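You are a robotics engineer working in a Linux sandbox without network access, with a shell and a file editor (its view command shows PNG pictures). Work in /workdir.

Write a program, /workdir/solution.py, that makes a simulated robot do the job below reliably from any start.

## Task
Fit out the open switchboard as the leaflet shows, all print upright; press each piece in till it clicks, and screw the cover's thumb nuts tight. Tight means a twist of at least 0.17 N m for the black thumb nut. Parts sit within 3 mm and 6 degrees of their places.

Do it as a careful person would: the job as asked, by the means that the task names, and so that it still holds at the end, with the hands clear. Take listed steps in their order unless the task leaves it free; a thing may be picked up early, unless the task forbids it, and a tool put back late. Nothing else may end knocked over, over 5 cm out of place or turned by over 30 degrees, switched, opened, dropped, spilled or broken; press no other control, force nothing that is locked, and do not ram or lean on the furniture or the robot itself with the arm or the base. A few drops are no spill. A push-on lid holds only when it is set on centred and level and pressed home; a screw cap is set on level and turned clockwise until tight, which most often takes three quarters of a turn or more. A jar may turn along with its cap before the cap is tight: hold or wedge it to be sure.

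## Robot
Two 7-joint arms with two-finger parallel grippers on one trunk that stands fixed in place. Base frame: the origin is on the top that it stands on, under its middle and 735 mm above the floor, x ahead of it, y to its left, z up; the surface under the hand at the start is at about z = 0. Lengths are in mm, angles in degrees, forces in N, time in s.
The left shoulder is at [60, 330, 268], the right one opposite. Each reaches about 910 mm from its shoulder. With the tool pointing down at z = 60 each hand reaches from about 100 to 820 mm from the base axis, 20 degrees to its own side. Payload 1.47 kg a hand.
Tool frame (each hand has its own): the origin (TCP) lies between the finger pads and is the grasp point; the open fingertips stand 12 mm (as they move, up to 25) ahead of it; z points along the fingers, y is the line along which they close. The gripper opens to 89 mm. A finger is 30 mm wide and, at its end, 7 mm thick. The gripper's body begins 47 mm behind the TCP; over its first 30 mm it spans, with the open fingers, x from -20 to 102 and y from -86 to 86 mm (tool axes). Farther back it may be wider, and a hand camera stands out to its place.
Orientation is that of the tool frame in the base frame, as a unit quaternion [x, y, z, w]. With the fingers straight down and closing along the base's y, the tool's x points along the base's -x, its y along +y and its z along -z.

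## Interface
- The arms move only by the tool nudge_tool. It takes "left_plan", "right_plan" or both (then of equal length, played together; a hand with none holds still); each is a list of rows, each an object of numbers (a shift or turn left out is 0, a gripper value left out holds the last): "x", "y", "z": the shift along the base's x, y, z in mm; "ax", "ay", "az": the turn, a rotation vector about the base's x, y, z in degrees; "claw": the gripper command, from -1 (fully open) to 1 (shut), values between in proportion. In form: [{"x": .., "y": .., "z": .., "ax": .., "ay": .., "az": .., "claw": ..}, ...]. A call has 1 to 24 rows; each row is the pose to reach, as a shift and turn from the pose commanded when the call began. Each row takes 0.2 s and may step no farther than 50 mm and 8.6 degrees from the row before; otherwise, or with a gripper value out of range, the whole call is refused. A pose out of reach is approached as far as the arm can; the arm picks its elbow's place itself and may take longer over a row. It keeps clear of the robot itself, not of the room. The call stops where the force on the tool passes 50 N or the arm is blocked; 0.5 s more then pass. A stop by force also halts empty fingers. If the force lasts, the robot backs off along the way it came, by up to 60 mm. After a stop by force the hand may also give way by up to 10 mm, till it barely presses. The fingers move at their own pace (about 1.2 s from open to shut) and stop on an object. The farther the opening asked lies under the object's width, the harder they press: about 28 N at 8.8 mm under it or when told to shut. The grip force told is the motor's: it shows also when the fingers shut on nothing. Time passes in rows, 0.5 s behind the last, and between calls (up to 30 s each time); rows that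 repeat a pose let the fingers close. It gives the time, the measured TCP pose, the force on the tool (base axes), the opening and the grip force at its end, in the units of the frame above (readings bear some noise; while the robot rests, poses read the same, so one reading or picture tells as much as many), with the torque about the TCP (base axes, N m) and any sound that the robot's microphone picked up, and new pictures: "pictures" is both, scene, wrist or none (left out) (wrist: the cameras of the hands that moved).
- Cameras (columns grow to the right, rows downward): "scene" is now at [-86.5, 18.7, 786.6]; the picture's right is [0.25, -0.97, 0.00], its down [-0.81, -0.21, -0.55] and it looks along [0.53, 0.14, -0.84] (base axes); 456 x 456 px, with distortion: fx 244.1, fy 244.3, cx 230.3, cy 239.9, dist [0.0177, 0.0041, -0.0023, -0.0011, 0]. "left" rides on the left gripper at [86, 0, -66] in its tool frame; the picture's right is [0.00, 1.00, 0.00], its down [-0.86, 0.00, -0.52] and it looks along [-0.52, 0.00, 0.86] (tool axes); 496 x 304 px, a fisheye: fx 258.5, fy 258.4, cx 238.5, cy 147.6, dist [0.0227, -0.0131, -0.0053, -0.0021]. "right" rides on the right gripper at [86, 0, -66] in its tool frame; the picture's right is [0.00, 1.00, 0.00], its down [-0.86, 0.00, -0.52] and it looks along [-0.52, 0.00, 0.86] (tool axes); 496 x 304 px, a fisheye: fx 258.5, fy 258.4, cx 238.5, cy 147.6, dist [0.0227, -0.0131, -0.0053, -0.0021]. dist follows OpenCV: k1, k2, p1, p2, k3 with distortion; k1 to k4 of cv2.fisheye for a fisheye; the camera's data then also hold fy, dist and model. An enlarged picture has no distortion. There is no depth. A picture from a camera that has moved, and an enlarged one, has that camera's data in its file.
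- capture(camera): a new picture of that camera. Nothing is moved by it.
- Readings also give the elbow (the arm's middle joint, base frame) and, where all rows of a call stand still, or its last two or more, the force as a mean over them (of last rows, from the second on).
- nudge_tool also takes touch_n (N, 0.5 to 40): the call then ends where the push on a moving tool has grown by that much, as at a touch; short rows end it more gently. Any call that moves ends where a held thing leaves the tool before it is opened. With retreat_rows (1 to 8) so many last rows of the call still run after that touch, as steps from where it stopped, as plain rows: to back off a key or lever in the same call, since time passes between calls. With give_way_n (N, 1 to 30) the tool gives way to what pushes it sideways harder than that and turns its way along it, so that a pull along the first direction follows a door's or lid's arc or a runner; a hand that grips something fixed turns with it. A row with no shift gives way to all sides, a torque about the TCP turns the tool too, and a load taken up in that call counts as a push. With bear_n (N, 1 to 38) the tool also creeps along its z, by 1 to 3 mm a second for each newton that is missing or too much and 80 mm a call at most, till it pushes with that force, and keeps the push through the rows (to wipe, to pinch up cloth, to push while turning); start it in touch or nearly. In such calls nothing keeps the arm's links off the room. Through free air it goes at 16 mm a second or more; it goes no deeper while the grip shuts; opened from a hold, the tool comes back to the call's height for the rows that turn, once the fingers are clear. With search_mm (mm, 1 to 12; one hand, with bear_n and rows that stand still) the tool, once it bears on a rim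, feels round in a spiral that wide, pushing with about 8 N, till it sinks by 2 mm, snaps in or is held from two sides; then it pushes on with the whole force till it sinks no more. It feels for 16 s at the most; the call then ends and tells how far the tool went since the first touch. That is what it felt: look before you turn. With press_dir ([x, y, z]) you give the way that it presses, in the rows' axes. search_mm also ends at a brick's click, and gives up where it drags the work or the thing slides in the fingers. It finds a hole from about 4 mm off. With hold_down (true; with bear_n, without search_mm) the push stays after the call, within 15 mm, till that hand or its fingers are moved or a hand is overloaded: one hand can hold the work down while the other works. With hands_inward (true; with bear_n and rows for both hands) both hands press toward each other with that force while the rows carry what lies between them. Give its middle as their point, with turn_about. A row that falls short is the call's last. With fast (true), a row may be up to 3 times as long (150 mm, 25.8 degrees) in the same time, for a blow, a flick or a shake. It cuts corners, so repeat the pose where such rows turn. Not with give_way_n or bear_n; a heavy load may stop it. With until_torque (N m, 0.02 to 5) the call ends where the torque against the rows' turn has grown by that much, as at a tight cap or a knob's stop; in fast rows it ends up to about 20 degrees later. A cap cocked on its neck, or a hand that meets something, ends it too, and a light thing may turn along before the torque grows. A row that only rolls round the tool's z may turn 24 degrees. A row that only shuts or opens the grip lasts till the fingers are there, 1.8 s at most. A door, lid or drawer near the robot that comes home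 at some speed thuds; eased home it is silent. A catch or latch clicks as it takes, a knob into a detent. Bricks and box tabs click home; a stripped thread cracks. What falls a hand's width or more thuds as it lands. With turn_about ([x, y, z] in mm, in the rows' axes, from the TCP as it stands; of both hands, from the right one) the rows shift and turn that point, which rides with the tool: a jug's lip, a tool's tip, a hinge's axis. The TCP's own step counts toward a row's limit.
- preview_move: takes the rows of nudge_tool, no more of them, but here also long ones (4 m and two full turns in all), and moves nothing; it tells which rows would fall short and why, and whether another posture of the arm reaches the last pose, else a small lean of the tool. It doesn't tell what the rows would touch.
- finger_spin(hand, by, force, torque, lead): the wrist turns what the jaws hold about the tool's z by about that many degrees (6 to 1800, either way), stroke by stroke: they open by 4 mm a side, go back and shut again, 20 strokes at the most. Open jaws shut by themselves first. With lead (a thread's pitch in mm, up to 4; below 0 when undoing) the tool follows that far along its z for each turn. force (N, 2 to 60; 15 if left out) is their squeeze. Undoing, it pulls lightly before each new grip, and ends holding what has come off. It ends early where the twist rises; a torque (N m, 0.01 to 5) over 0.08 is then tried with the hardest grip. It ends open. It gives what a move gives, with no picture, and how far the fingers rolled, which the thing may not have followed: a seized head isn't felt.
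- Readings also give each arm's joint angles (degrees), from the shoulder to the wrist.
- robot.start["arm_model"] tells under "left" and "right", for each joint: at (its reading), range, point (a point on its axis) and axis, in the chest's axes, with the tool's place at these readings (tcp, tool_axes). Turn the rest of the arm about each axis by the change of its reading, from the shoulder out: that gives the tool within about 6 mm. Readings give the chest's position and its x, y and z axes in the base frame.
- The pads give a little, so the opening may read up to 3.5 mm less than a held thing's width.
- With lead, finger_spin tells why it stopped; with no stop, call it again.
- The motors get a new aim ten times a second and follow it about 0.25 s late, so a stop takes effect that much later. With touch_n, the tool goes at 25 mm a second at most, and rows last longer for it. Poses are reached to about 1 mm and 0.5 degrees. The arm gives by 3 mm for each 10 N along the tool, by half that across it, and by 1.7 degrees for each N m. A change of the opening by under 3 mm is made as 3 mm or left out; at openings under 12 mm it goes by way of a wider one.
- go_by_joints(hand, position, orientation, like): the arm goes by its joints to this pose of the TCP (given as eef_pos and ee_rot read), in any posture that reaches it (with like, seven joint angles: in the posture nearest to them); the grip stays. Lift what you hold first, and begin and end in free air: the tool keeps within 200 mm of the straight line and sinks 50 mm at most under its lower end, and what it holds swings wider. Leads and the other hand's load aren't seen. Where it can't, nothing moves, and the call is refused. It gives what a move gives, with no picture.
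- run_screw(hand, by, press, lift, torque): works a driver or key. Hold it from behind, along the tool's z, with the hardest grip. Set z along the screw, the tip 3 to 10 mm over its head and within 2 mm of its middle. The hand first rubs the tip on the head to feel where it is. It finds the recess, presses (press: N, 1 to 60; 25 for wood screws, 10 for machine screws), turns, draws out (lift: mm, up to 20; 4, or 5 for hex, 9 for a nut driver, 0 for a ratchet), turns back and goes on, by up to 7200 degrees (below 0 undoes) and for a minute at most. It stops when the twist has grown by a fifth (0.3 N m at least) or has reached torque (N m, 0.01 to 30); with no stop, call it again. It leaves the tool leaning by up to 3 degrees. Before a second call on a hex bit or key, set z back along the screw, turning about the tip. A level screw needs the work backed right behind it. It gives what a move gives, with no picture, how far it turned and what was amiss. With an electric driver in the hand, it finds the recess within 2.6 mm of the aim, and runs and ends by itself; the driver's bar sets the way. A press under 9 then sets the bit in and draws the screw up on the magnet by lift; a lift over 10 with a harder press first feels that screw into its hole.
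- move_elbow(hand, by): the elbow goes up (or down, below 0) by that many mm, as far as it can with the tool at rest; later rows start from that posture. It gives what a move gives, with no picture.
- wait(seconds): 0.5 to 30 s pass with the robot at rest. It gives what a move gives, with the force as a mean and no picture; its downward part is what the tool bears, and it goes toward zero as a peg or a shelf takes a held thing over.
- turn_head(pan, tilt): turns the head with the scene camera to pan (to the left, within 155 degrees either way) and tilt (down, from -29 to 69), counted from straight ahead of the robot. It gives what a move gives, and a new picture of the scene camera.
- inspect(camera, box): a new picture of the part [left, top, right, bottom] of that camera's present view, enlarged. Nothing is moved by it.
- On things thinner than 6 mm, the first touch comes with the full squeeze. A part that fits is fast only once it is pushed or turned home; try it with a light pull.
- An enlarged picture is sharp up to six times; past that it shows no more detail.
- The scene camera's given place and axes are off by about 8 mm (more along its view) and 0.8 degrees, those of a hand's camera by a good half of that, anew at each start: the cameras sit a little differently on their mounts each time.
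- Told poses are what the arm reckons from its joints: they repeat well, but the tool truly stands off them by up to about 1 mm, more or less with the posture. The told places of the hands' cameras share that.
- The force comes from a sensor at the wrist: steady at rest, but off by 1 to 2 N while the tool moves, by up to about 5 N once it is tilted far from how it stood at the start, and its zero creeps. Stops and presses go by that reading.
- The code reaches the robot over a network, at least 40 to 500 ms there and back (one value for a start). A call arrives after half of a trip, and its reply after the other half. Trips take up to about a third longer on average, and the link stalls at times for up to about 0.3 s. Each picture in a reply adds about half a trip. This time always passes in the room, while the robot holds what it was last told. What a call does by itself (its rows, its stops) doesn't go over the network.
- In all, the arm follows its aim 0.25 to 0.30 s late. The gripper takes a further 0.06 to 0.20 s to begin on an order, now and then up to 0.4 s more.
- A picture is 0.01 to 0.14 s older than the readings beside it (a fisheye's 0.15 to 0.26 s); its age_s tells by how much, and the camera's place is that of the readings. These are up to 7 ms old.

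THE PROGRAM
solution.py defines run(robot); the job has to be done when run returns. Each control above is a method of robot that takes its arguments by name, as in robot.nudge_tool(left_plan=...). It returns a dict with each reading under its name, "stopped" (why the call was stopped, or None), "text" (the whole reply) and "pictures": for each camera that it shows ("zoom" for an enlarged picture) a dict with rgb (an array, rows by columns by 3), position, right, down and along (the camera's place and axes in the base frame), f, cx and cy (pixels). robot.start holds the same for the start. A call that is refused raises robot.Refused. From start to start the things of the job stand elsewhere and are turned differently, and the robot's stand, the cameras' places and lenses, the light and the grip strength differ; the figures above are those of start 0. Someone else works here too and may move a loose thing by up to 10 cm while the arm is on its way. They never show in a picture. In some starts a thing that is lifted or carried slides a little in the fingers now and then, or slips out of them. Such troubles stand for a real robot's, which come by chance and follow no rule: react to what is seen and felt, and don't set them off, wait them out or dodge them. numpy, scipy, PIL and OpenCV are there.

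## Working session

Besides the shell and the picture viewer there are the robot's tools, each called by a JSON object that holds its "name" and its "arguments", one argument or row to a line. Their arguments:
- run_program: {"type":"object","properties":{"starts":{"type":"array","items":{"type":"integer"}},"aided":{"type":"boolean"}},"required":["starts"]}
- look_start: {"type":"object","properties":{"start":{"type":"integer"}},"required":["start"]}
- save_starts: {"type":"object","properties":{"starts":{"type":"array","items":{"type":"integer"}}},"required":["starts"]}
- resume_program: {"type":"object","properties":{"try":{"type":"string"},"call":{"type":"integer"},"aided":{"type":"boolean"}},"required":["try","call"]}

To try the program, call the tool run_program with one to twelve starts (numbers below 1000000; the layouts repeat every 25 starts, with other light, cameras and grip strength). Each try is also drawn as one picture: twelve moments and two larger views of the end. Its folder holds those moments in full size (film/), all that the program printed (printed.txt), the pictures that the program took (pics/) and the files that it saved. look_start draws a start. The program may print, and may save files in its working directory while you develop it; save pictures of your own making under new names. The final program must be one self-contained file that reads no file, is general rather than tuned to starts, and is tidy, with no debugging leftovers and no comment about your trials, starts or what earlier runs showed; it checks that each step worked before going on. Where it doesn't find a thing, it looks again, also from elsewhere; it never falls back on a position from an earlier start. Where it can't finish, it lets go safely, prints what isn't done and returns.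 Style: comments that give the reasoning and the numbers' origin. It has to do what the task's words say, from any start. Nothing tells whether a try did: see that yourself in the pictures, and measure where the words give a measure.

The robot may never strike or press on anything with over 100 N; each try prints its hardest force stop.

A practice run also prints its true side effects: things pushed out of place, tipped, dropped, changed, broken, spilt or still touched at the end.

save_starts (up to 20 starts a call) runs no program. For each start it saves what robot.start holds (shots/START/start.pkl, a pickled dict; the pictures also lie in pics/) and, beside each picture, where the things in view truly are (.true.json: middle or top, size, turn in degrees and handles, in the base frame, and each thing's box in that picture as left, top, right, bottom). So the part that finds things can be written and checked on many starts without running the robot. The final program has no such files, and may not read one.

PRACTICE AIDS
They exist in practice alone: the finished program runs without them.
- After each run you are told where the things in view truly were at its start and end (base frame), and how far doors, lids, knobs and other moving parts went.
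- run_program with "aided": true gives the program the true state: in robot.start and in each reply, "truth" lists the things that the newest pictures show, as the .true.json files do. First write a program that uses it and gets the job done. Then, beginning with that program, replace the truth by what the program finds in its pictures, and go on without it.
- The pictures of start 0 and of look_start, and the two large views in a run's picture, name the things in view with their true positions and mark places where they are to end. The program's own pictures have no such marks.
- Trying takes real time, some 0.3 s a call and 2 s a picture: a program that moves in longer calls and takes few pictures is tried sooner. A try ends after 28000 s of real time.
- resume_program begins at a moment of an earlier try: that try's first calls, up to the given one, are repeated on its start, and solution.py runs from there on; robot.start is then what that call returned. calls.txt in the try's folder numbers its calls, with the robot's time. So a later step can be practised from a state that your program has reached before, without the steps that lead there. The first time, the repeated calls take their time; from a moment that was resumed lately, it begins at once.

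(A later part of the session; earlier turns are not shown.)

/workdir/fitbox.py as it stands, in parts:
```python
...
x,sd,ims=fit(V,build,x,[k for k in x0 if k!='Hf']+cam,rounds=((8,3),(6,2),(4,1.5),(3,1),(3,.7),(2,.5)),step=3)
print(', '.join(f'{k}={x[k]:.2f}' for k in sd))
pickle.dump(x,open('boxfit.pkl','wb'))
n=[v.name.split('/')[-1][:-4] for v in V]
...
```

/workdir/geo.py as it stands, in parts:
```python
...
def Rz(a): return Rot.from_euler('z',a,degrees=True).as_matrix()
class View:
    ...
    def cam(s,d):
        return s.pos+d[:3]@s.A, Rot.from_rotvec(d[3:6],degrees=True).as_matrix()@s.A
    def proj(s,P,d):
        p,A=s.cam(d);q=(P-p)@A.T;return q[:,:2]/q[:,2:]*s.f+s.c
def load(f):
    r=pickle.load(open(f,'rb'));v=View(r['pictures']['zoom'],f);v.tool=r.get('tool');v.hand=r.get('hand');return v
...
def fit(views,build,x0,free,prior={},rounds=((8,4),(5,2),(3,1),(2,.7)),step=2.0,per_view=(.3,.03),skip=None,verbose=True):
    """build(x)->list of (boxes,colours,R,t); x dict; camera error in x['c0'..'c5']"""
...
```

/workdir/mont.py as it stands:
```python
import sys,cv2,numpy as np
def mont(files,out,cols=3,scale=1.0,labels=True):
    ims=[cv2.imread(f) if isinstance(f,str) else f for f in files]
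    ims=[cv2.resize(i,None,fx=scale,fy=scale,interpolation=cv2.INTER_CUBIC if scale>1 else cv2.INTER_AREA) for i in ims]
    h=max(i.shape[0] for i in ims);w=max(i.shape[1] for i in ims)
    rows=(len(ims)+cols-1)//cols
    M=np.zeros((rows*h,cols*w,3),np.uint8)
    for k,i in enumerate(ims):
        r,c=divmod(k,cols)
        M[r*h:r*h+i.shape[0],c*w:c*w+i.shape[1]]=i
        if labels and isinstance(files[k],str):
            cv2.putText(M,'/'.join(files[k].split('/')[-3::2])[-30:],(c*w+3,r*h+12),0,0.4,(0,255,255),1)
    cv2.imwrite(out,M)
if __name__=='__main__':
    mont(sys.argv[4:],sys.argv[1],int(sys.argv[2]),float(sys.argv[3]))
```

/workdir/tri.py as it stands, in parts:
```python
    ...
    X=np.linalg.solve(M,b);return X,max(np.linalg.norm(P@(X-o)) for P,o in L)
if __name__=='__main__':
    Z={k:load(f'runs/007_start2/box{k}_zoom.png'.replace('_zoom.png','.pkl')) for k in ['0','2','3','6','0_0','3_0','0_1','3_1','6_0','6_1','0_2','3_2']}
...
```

View /workdir/v/a.png

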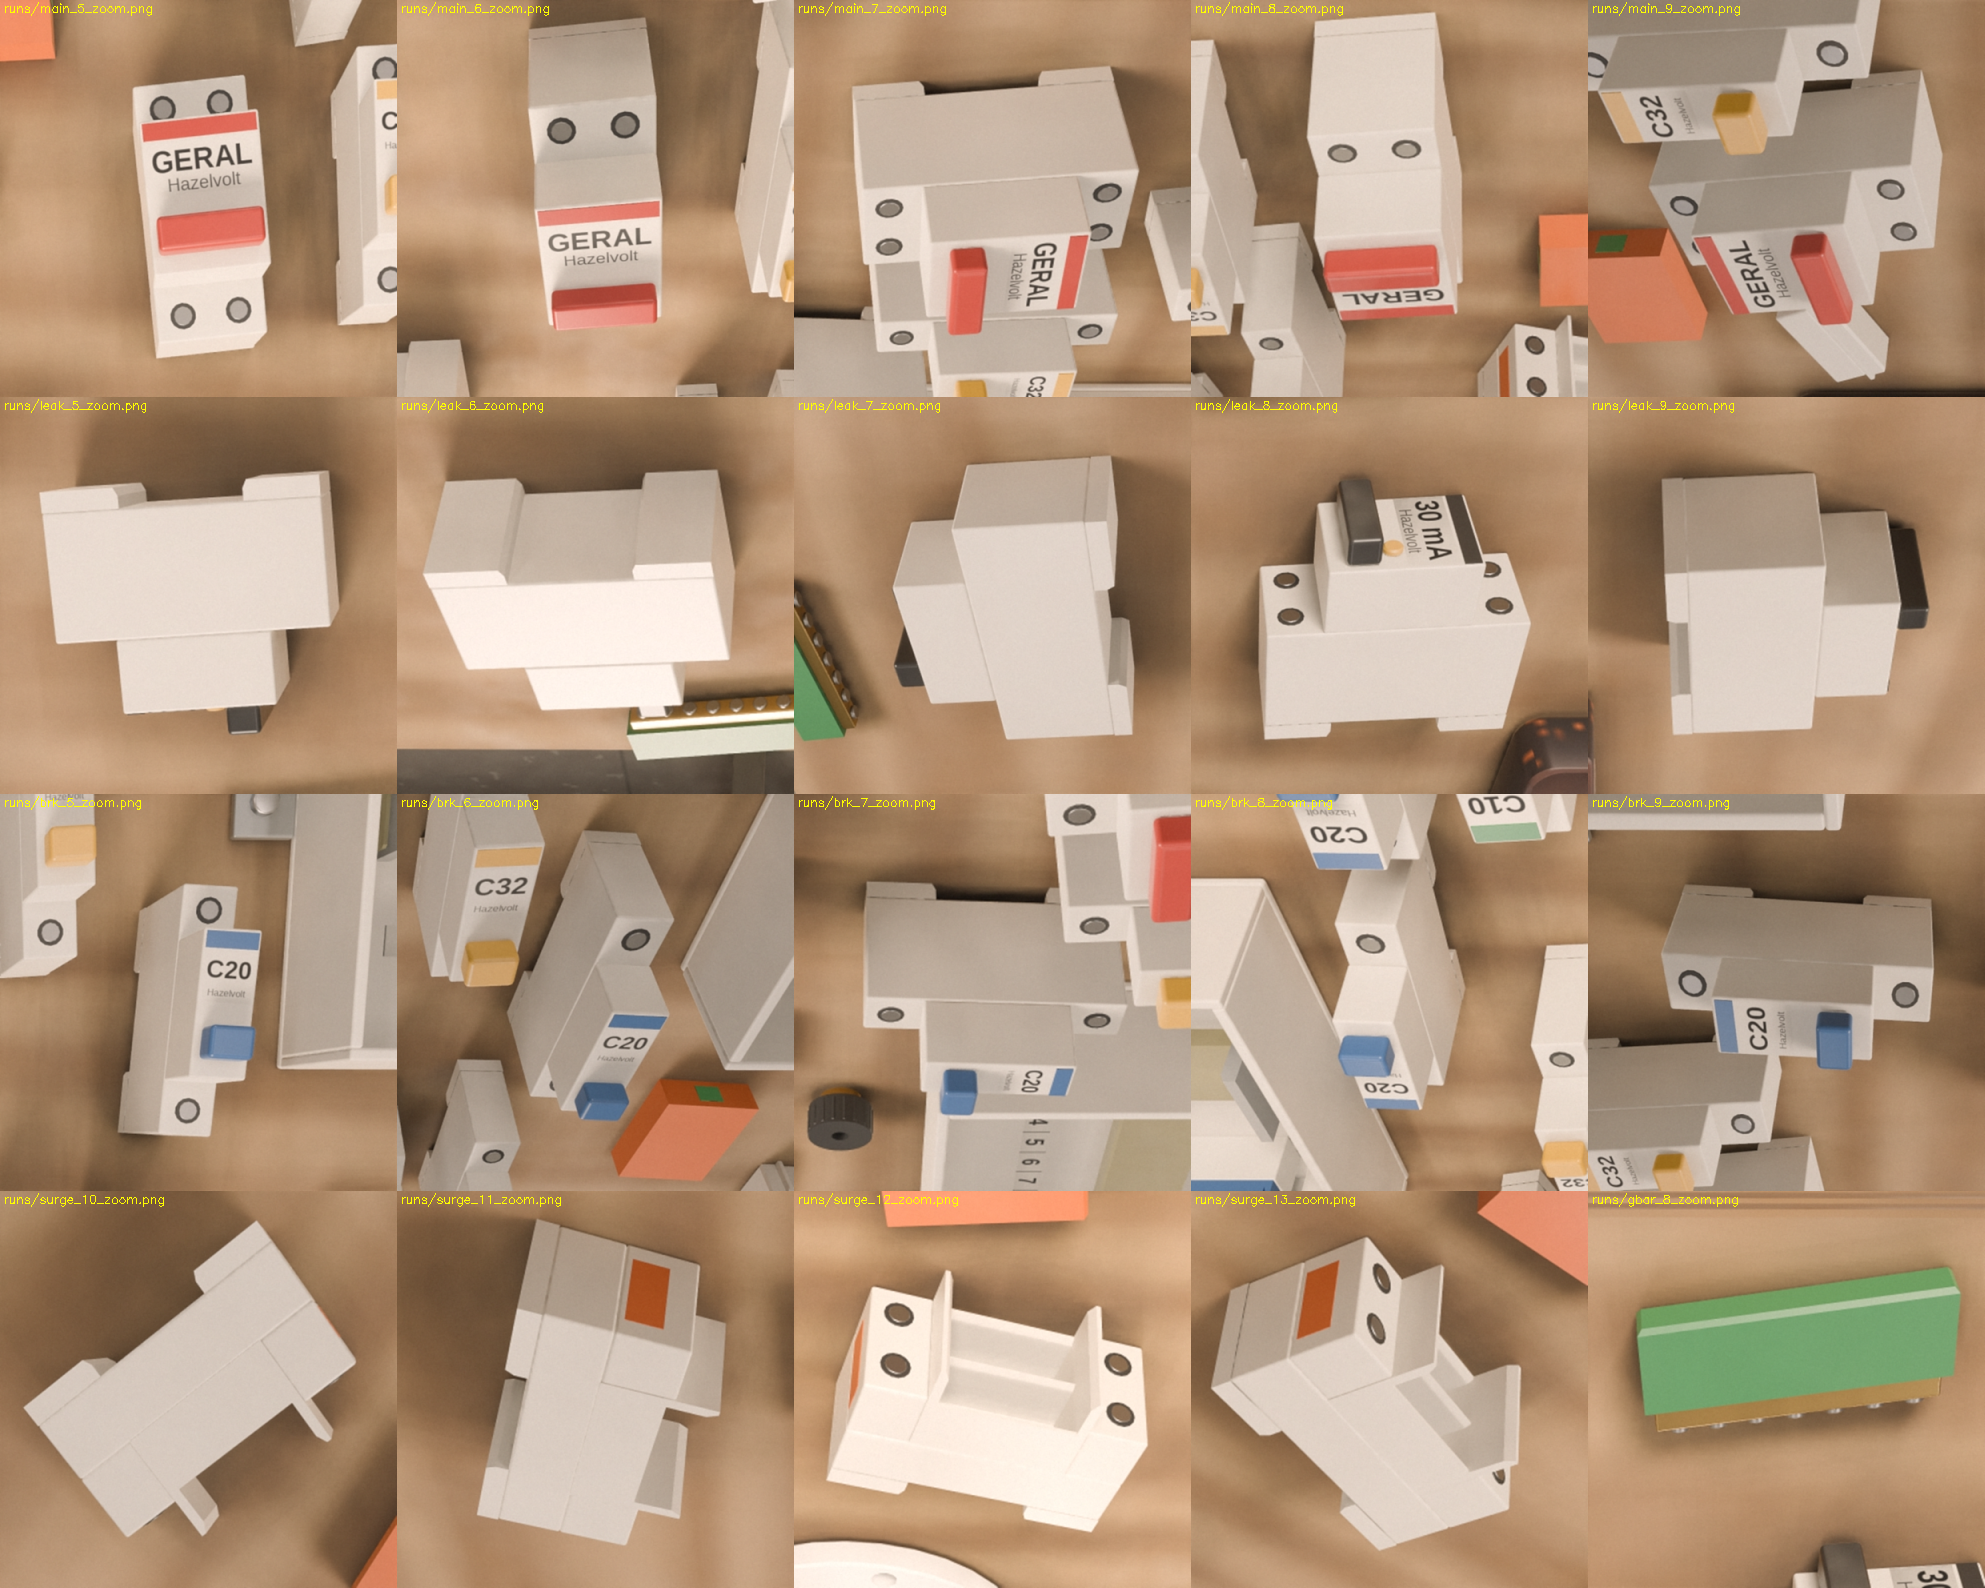

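View /workdir/v/b.png

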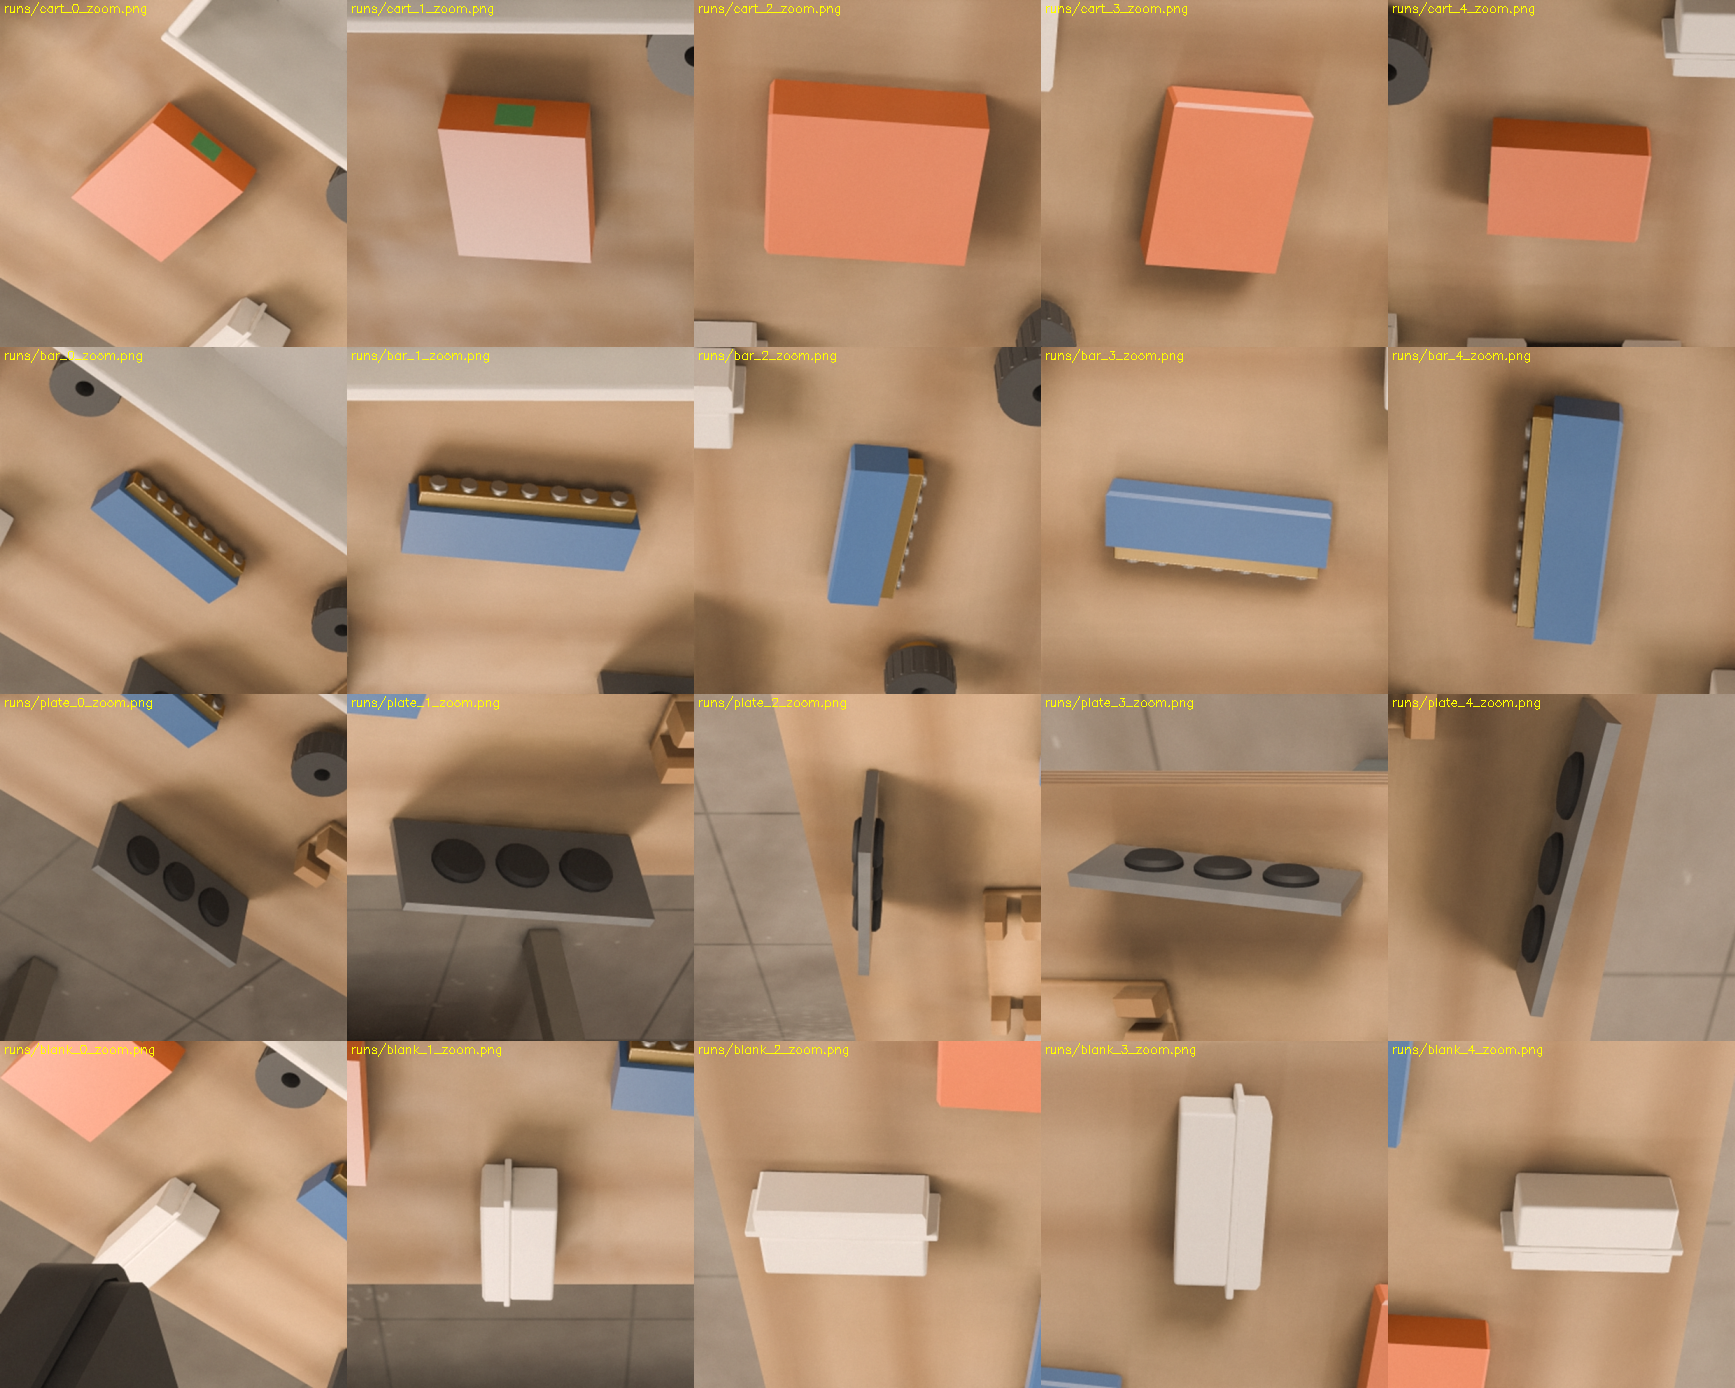

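```bash
cd /workdir; R=runs/008_start2; python3 mont.py v/a.png 5 .75 $R/grip_?_zoom.png $R/tip_?_zoom.png $R/cover_1[45]_?_zoom.png $R/nut_1_zoom.png
```

```text
(no output)
```

View /workdir/v/a.png

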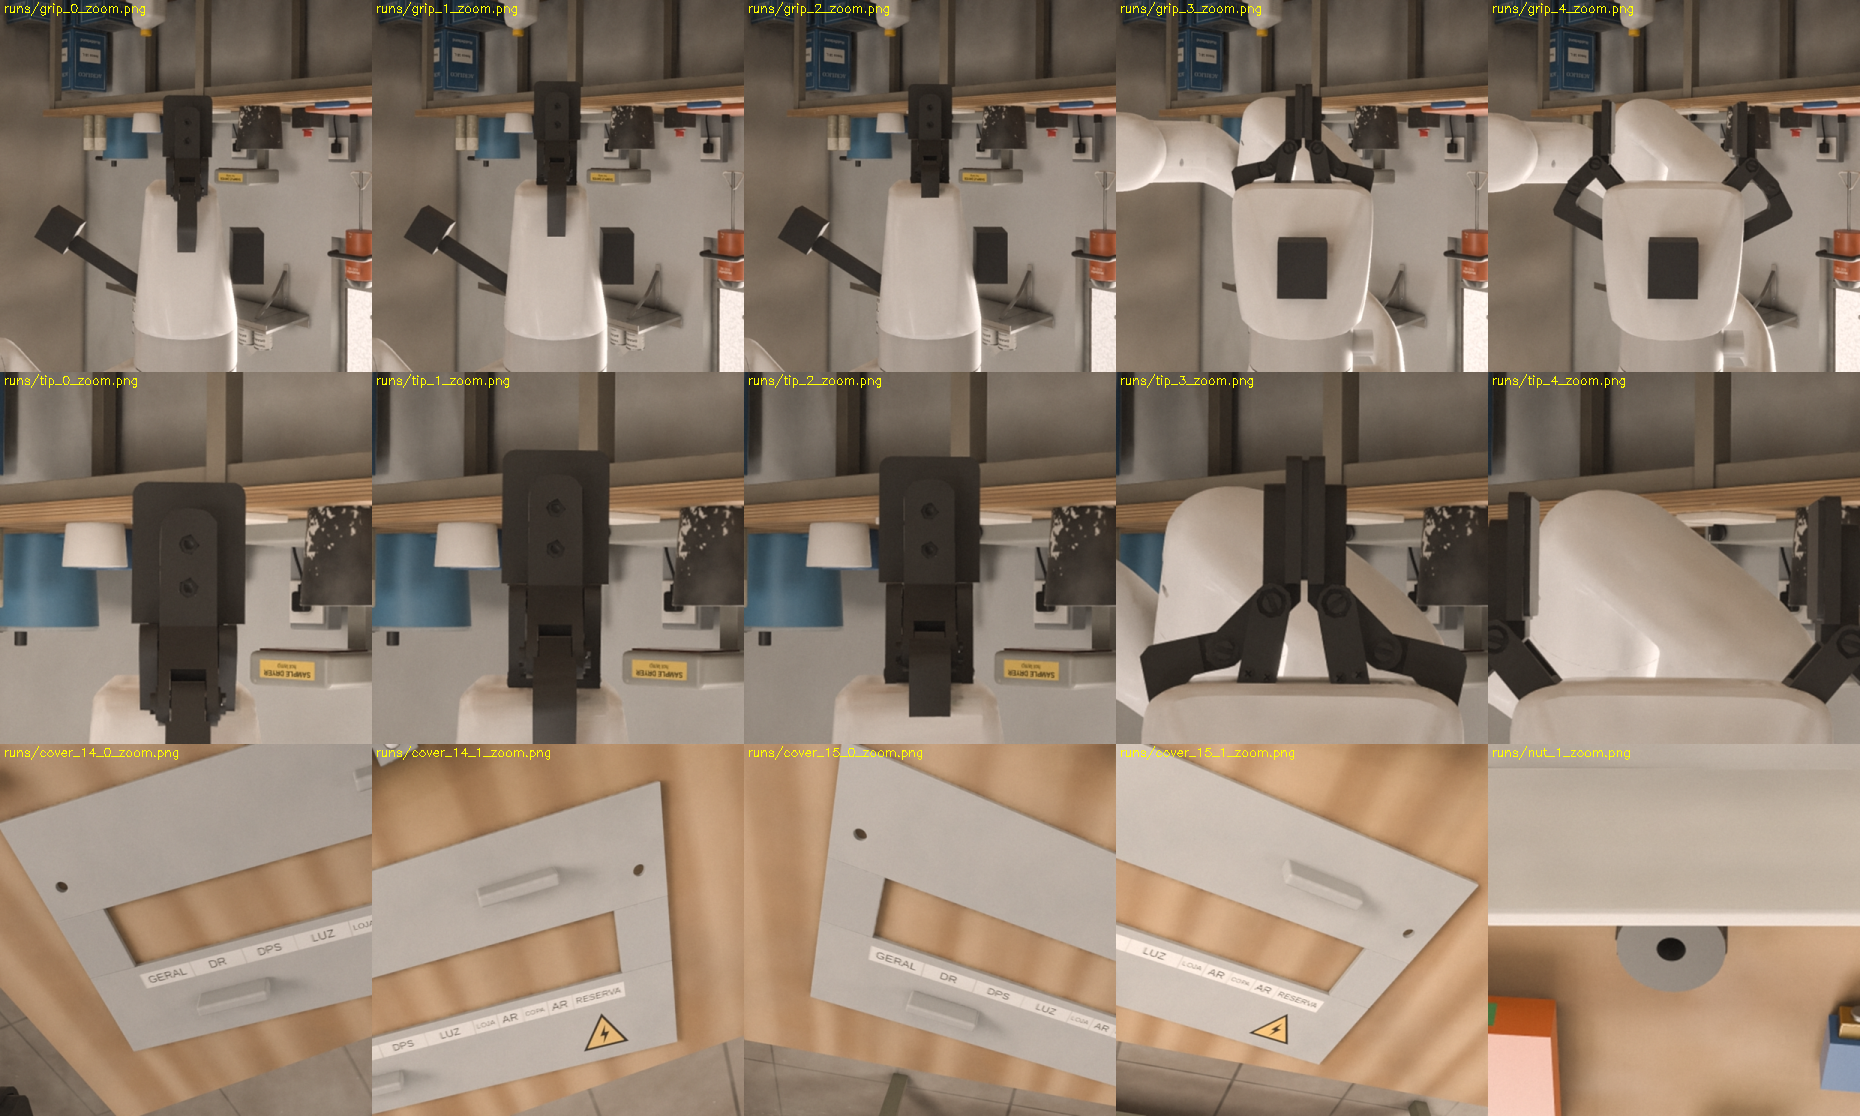

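```bash
cd /workdir; cat > fitparts.py <<'EOF'
from geo import *
import glob,mont
R8='runs/008_start2/'
V=[load(f) for n in('main','leak','brk','cart','bar','plate','blank','surge','gbar') for f in sorted(glob.glob(R8+n+'_*.pkl'))]
def Ry(a): return Rot.from_euler('y',a,degrees=True).as_matrix()
def Rx(a): return Rot.from_euler('x',a,degrees=True).as_matrix()
x0=dict(w2=17.8,w1=8.8,L=40,rec=18,ft=5,sh=44,nl=22.5,nz=66,l0=-17,l1=-8,lz=75,lm=2,s0=16,s1=22,
 cw=7,cl=19.5,cz=50,bl=32,bw=5.5,bz=16,bl2=29,bw2=3.5,bz2=20.5,pl=40,pt=2,pz=34.5,kw=8.6,kl=22,kf=25,kz0=7,kz1=8.6,kz=21,e0=20,e1=22.5,ez=56,sz=44,
 mx=305,my=120,ma=51,lx=338,ly=-38,la=0,bx=416,by=166,ba=42,cx=545,cy=150,ca=0,rx=625,ry=242,ra=-141,px=730,py=241,pa=-141,kx=622,ky=160,ka=0,sx=134,sy=181,sa=0,gx=417,gy=-73,ga=-127)
def lie(zdir,side): # part z axis points to zdir; side=+1: part x up
    return Rz(zdir)@Rx(0 if side<0 else 180)@Ry(90)
def build(p):
    globals().update({'_'+k:v for k,v in p.items()})
    def mod(w): return [(-w,w,-_L,_L,_ft,_sh),(-w,w,-_L,-_rec,0,_ft),(-w,w,_rec,_L,0,_ft),(-w,w,-_nl,_nl,_sh,_nz),(-w+_lm,w-_lm,_l0,_l1,_nz,_lz),(-w+1,w-1,_s0,_s1,_nz-1,_nz+.001)],list('wwwwcc')
    def at(m,R,c,h): return (*m,R,np.array(c)-R@[0,0,h/2])
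    bar=[(-_bl,_bl,-_bw,_bw,0,_bz),(-_bl2,_bl2,-_bw2,_bw2,_bz,_bz2)],'by'
    w=_w2
    return [at(mod(_w2),Rz(_ma),(_mx,_my,37.5),75),at(mod(_w2),lie(_la,1),(_lx,_ly,_w2),75),at(mod(_w1),Rz(_ba),(_bx,_by,37.5),75),
      at(([(-_cw,_cw,-_cl,_cl,0,_cz)],'o'),lie(_ca,1),(_cx,_cy,_cw),50),
      at(bar,Rz(_ra)@Rx(90),(_rx,_ry,_bw),22),at(bar,Rz(_ga)@Rx(90),(_gx,_gy,_bw),22),
      at(([(-_pl,_pl,-_pt,_pt,0,_pz)],'k'),Rz(_pa),(_px,_py,17),34),
      at(([(-_kw,_kw,-_kl,_kl,0,_kz),(-_kw,_kw,-_kf,_kf,_kz0,_kz1)],'ww'),lie(_ka,1),(_kx,_ky,_kw),21),
      at(([(-w,w,-_L,_L,_ft,_sz),(-w,w,-_L,-_rec,0,_ft),(-w,w,_rec,_L,0,_ft),(-w,w,_e0,_e1,_sz,_ez),(-w,w,-_e1,-_e0,_sz,_ez)],'wwwww'),lie(_sa,1),(_sx,_sy,w),56)]
b=pickle.load(open('boxfit.pkl','rb'))
for k in range(6):x0[f'c{k}']=b[f'c{k}']
x0.update(la=-37,ca=131,ka=-135,sa=-150,kx=620,ky=152)
if __name__=='__main__':
    n=[v.name.split('/')[-1][:-4] for v in V]
    x,sd,ims=fit(V,build,x0,['c0'],rounds=((3,1),),per_view=None)
    mont.mont([ims[n.index(k)] for k in('main_7','leak_5','cart_1','bar_1','gbar_5','blank_1','blank_0','surge_10')],'v/a.png',4,.4)
EOF
python3 fitparts.py
cat > gm.py <<'EOF'
from geo import *
b=pickle.load(open('boxfit.pkl','rb'));d=np.array([b[f'c{k}'] for k in range(6)])
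def pt(name,x,y,y0=0):
    v=load(f'runs/008_start2/{name}.pkl');p,A=v.cam(d);r=np.array([(x/.75-v.c[0])/v.f,(y/.75-v.c[1])/v.f,1])@A;X=p+r*(y0-p[1])/r[1];return (X-[400,0,240])[[0,2]].round(1)
print('(lateral, up) from TCP')
for n,nm,x,y,y0 in [('open tip L','tip_0',133,483-372,51),('open tip R','tip_0',245,485-372,51),('open pad end','tip_0',245,623-372,51),('backing tip','tip_0',190,508-372,57),('backing L','tip_0',160,560-372,57),('backing R','tip_0',217,560-372,57),
 ('half tip','tip_1',555-372,450-372,29),('shut tip','tip_2',930-744,457-372,7),
 ('shut tip side','tip_3',1286-1116,457-372,15),('shut tip side','tip_3',1325-1116,457-372,15),('backing','tip_3',1264-1116,485-372,8),('backing','tip_3',1346-1116,485-372,8),('knuckle','tip_3',1250-1116,595-372,13),('link','tip_3',1225-1116,630-372,13),('elbow','tip_3',1140-1116,652-372,6),('body','tip_3',1150-1116,690-372,15),('body top','tip_3',1300-1116,683-372,20),
 ('open tip','grip_4',1602-1488,100,15),('open knuckle','grip_4',1590-1488,158,13),('open link','grip_4',1568-1488,180,13),('open elbow','grip_4',1554-1488,208,6),('open elbow2','grip_4',1602-1488,238,6),('body w','grip_4',1603-1488,215,0),('body w2','grip_4',1612-1488,310,0),
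 ('cam corner','grip_0',35,237,14),('cam corner','grip_0',58,205,14),('cam corner','grip_0',85,222,14),('cam corner','grip_0',62,255,14),('stalk','grip_0',137,285,0),('body x','grip_0',147,190,30),('body x','grip_0',220,190,30),('body x low','grip_0',136,330,10),('body x low','grip_0',236,330,10),('rear box','grip_0',263,229,17),('rear box','grip_0',263,283,17),('rear box w','grip_4',1648-1488,238,50)]:
    print(n,pt(nm,x,y,y0))
EOF
python3 gm.py
```

```text
round 3 n 12924 inl 0.35 rms 1.27
(lateral, up) from TCP
open tip L [-16.6 -12.1]
open tip R [ 15.2 -11.6]
open pad end [15.2 27.6]
backing tip [-0.5 -4.6]
backing L [-8.9  9.9]
backing R [7.1 9.9]
half tip [ -2.3 -24. ]
shut tip [ -1.3 -24.2]
shut tip side [ -6.5 -23.4]
shut tip side [  5.6 -23.4]
backing [-13.5 -15.2]
backing [ 12.5 -15.3]
knuckle [-17.7  19.6]
link [-25.5  30.5]
elbow [-52.8  37.7]
body [-48.6  49.2]
body top [-2.1 46.6]
open tip [-52.8 -12. ]
open knuckle [-61.6  29.3]
open link [-77.2  45. ]
open elbow [-88.6  65.8]
open elbow2 [-53.7  87.5]
body w [-53.7  71.5]
body w2 [-47.  141.4]
cam corner [-108.9   85.6]
cam corner [-92.6  62.8]
cam corner [-73.4  74.9]
cam corner [-89.7  98.4]
stalk [-37.4 123.1]
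body x [-28.3  50.9]
body x [21.8 50.8]
body x low [-37.3 153. ]
body x low [ 34.7 153.1]
rear box [53.1 79.4]
rear box [ 53.1 117.7]
rear box w [-18.5  80.5]
```

View /workdir/v/a.png

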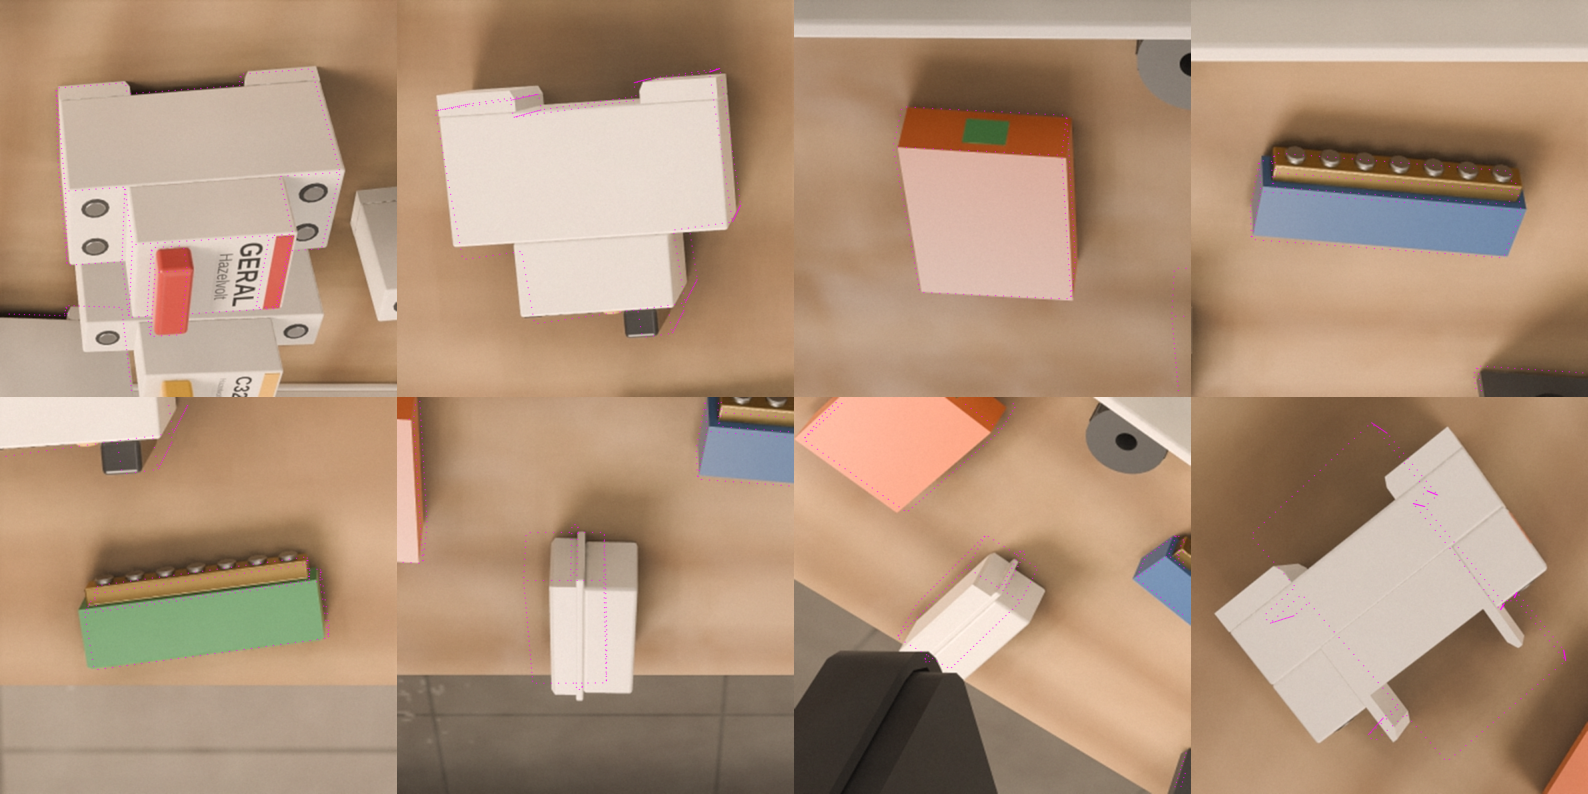

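```bash
cd /workdir; cat > fitparts2.py <<'EOF'
from fitparts import *
x0.update(ka=45,sa=-60,kx=623,ky=155,la=-39)
n=[v.name.split('/')[-1][:-4] for v in V]
poses=[k for k in x0 if len(k)==2 and k[0] in 'mlbcrpksg' and k[1] in 'xya']
dims=[k for k in x0 if k not in poses and not (k[0]=='c' and k[1].isdigit())]
cam=[f'c{k}' for k in range(6)]
x,sd,ims=fit(V,build,x0,poses,rounds=((20,10),(14,6),(10,4),(6,2)),per_view=None,verbose=False)
x,sd,ims=fit(V,build,x,poses+dims+cam,prior={k:(x0[k],1.) for k in dims},rounds=((10,4),(8,3),(6,2),(4,1.5),(3,1),(3,.7)))
print(', '.join(f'{k}={x[k]:.2f}' for k in sd if k[0]!='v'))
print(np.std([x[k] for k in sd if k[0]=='v' and k[-1] in '012']))
pickle.dump(x,open('partfit.pkl','wb'))
mont.mont([ims[n.index(k)] for k in('main_7','leak_5','brk_9','bar_1','plate_1','blank_1','blank_3','surge_10')],'v/a.png',4,.45)
EOF
python3 fitparts2.py
```

```text
round 10 n 12575 inl 0.88 rms 2.28
round 8 n 12523 inl 0.88 rms 1.82
round 6 n 12579 inl 0.86 rms 1.27
round 4 n 12648 inl 0.84 rms 1.01
round 3 n 12685 inl 0.79 rms 0.78
round 3 n 12709 inl 0.74 rms 0.58
mx=304.52, my=119.70, ma=51.36, lx=336.89, ly=-38.10, la=-41.20, bx=415.41, by=165.66, ba=41.85, cx=544.87, cy=149.25, ca=130.60, rx=624.04, ry=242.66, ra=-141.49, px=729.86, py=240.69, pa=-141.34, kx=626.31, ky=153.96, ka=43.42, sx=134.28, sy=181.13, sa=-63.53, gx=415.48, gy=-72.76, ga=-127.43, w2=17.84, w1=8.70, L=39.93, rec=17.98, ft=6.19, sh=43.82, nl=22.35, nz=65.97, l0=-16.70, l1=-7.27, lz=74.54, lm=2.38, s0=16.63, s1=21.66, cw=6.90, cl=19.37, cz=49.85, bl=32.02, bw=5.46, bz=16.15, bl2=29.81, bw2=3.25, bz2=21.08, pl=40.04, pt=2.02, pz=34.90, kw=8.47, kl=22.43, kf=26.27, kz0=8.87, kz1=8.89, kz=22.96, e0=21.01, e1=22.53, ez=56.14, sz=43.91, c0=-2.73, c1=0.66, c2=9.21, c3=-0.36, c4=-0.30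, c5=0.05
0.24604126145561123
```

View /workdir/v/a.png

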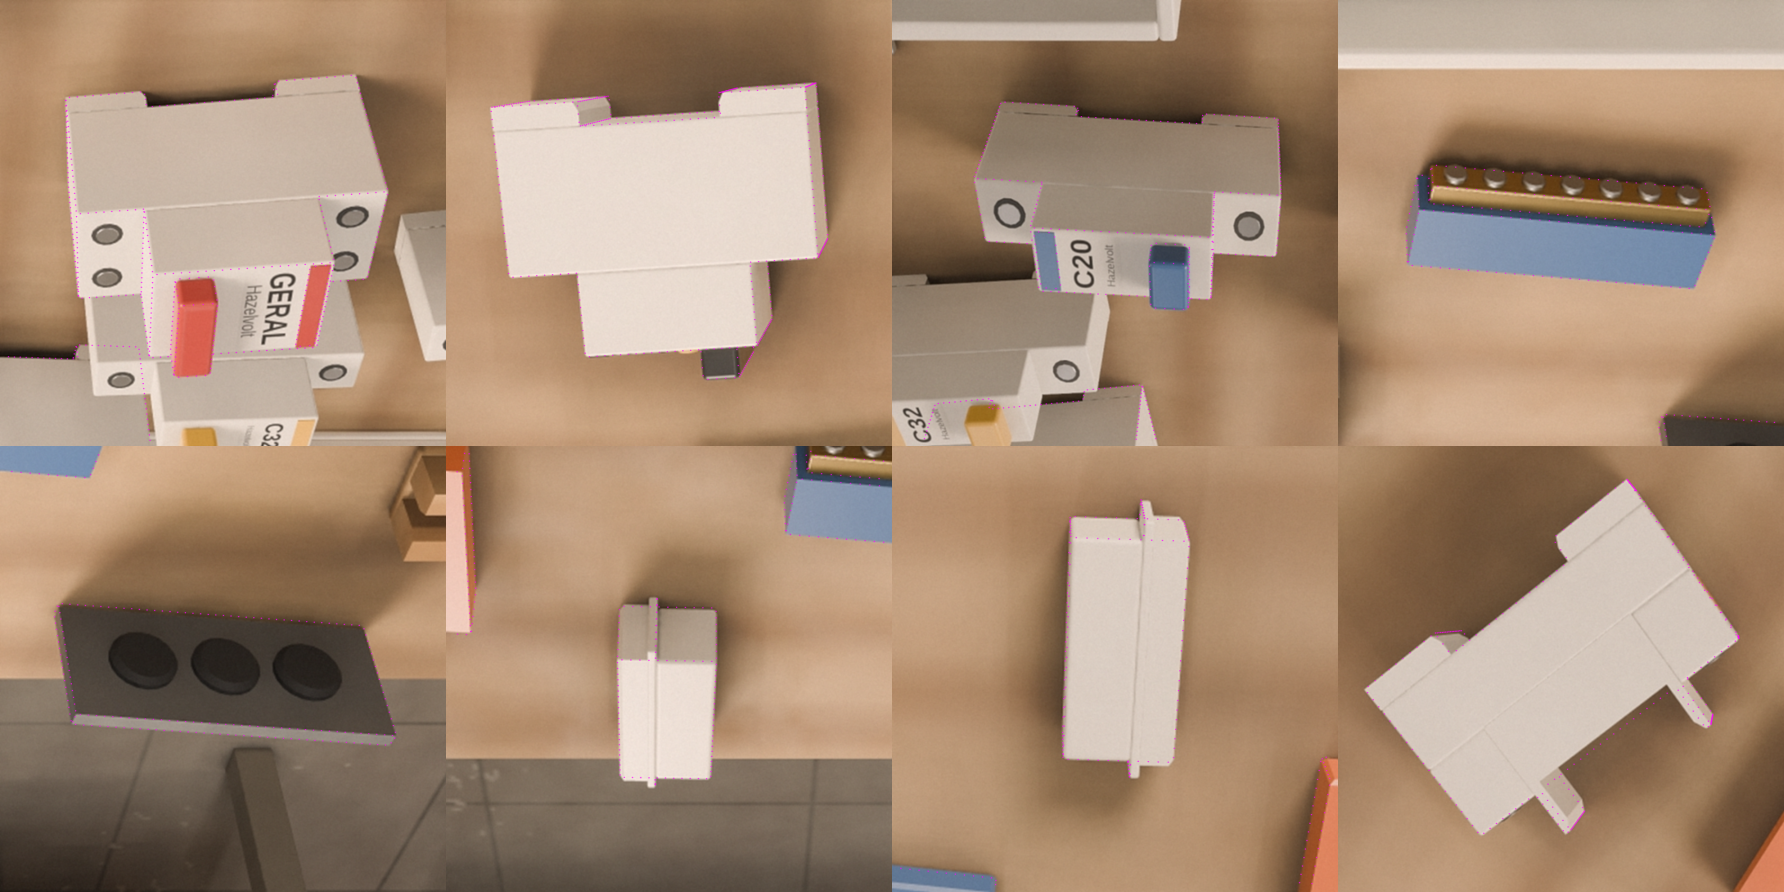

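```bash
cd /workdir; cat > fitbox2.py <<'EOF'
from geo import *
import glob,mont
src=open('fitbox.py').read().split("cam=[f'c")[0]; exec(src)
pf=pickle.load(open('partfit.pkl','rb'));cam=[f'c{k}' for k in range(6)]
x0.update({k:pf[k] for k in cam});x0.update(x=509.1,y=367,a=44.85,W=162,Hf=93,Hb=93,top=51,t=3,fl=4,sl=41,sb=16,hx=85,hy=64.5,hl=35.5,hw=8.8,hz=30,hz0=24,hl0=35.5,hw0=8.8,rz=11.5,e0=127,e1=132,ew=20,ez=28,g0=35,g1=46,go=4,gi=4,gz=52,gt=2)
x,sd,ims=fit(V,build,x0,['x','y','a','W','Hb','top'],rounds=((8,3),(6,2),(4,1.5),(3,1)),step=3,verbose=False)
d=[k for k in x0 if k not in cam+['Hf']]
x,sd,ims=fit(V,build,x,d+cam,prior={**{k:(x[k],.3 if k in('gt','e1','gi') else 1) for k in d},**{k:(pf[k],.1 if k<'c3' else .02) for k in cam}},rounds=((6,2),(4,1.5),(3,1),(3,.7),(2,.5)),step=3)
print(', '.join(f'{k}={x[k]:.2f}' for k in sd if k[0]!='v'))
pickle.dump(x,open('boxfit.pkl','wb'))
n=[v.name.split('/')[-1][:-4] for v in V]
# rectified, gridded views for reading off small features
def ortho(v,z,x0_,x1,y0,y1,s=8):
    X,Y=np.meshgrid(np.arange(x0_,x1,1/s),np.arange(y1,y0,-1/s));P=np.c_[X.ravel(),Y.ravel(),np.full(X.size,z)]@Rz(x['a']).T+[x['x'],x['y'],0]
    p=v.proj(P,np.array([x[k] for k in cam])).astype('f');im=cv2.remap(v.rgb[:,:,::-1].copy(),p[:,0].reshape(X.shape),p[:,1].reshape(X.shape),cv2.INTER_CUBIC)
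    for a in range(int(np.ceil(x0_/5))*5,int(x1),5):
        for b in range(int(np.ceil(y0/5))*5,int(y1),5): cv2.circle(im,(int((a-x0_)*s),int((y1-b)*s)),1+(a%10==0 and b%10==0),(0,0,255),-1)
    cv2.putText(im,f'{x0_},{y1} z{z}',(2,14),0,.5,(0,0,0));return im
g=lambda k:V[n.index(k)]
mont.mont([ortho(g('box0_1'),x['gz'],-55,-25,75,105,13),ortho(g('box2_1'),x['gz'],25,55,75,105,13),ortho(g('box0_0'),x['hz'],-125,-95,50,80,13),ortho(g('box5_0'),x['ez'],-145,-115,0,30,13)]+[cv2.resize(ims[n.index(k)],(390,390),interpolation=cv2.INTER_AREA) for k in('box3_0','box3_1','box5_0','box6_1')],'v/a.png',4,1.1)
def tri(*obs):
    M=np.zeros((3,3));b=np.zeros(3);L=[]
    for k,px,py in obs:
        v=g(k);o,A=v.cam(np.array([x[k] for k in cam]));d=np.array([(px-v.c[0])/v.f,(py-v.c[1])/v.f,1])@A;d/=np.linalg.norm(d);P=np.eye(3)-np.outer(d,d);M+=P;b+=P@o;L.append((P,o))
    X=np.linalg.solve(M,b);return ((X-[x['x'],x['y'],0])@Rz(x['a'])).round(1),round(max(np.linalg.norm(P@(X-o)) for P,o in L),1)
print('stud L',tri(('box0_0',70,299),('box3_0',448,326),('box6_0',86,252)),'post',tri(('box0_0',92,306),('box3_0',433,286),('box6_0',99,231)))
print('stud R',tri(('box0_2',345,300),('box3_2',155,325),('box6_1',360,253)),'post',tri(('box0_2',327,306),('box3_2',169,286),('box6_1',348,233)))
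EOF
python3 fitbox2.py
```

```text
round 6 n 21815 inl 0.87 rms 1.46
round 4 n 21343 inl 0.84 rms 1.03
round 3 n 21782 inl 0.81 rms 0.69
round 3 n 21061 inl 0.76 rms 0.52
round 2 n 21713 inl 0.71 rms 0.42
x=509.13, y=367.34, a=45.00, W=161.95, Hb=93.13, top=52.08, t=3.81, fl=3.11, sl=40.86, sb=17.39, hx=85.09, hy=64.37, hl=35.44, hw=8.67, hz=31.33, hz0=25.23, hl0=35.52, hw0=8.63, ry=0.14, rw=17.51, rz=11.47, e0=127.65, e1=133.02, ew=20.06, ez=26.43, g0=34.99, g1=46.13, go=3.72, gi=3.60, gz=52.43, gt=3.06, hx0=0.12, r0=0.01, c0=-2.70, c1=0.57, c2=9.23, c3=-0.34, c4=-0.31, c5=0.04
stud L (array([-146.3,   45.6,   64.4]), np.float64(1.1)) post (array([-146.8,   45.6,   49.1]), np.float64(1.6))
stud R (array([146.1,  45.7,  65.5]), np.float64(0.5)) post (array([146.3,  45.7,  51. ]), np.float64(0.8))
```

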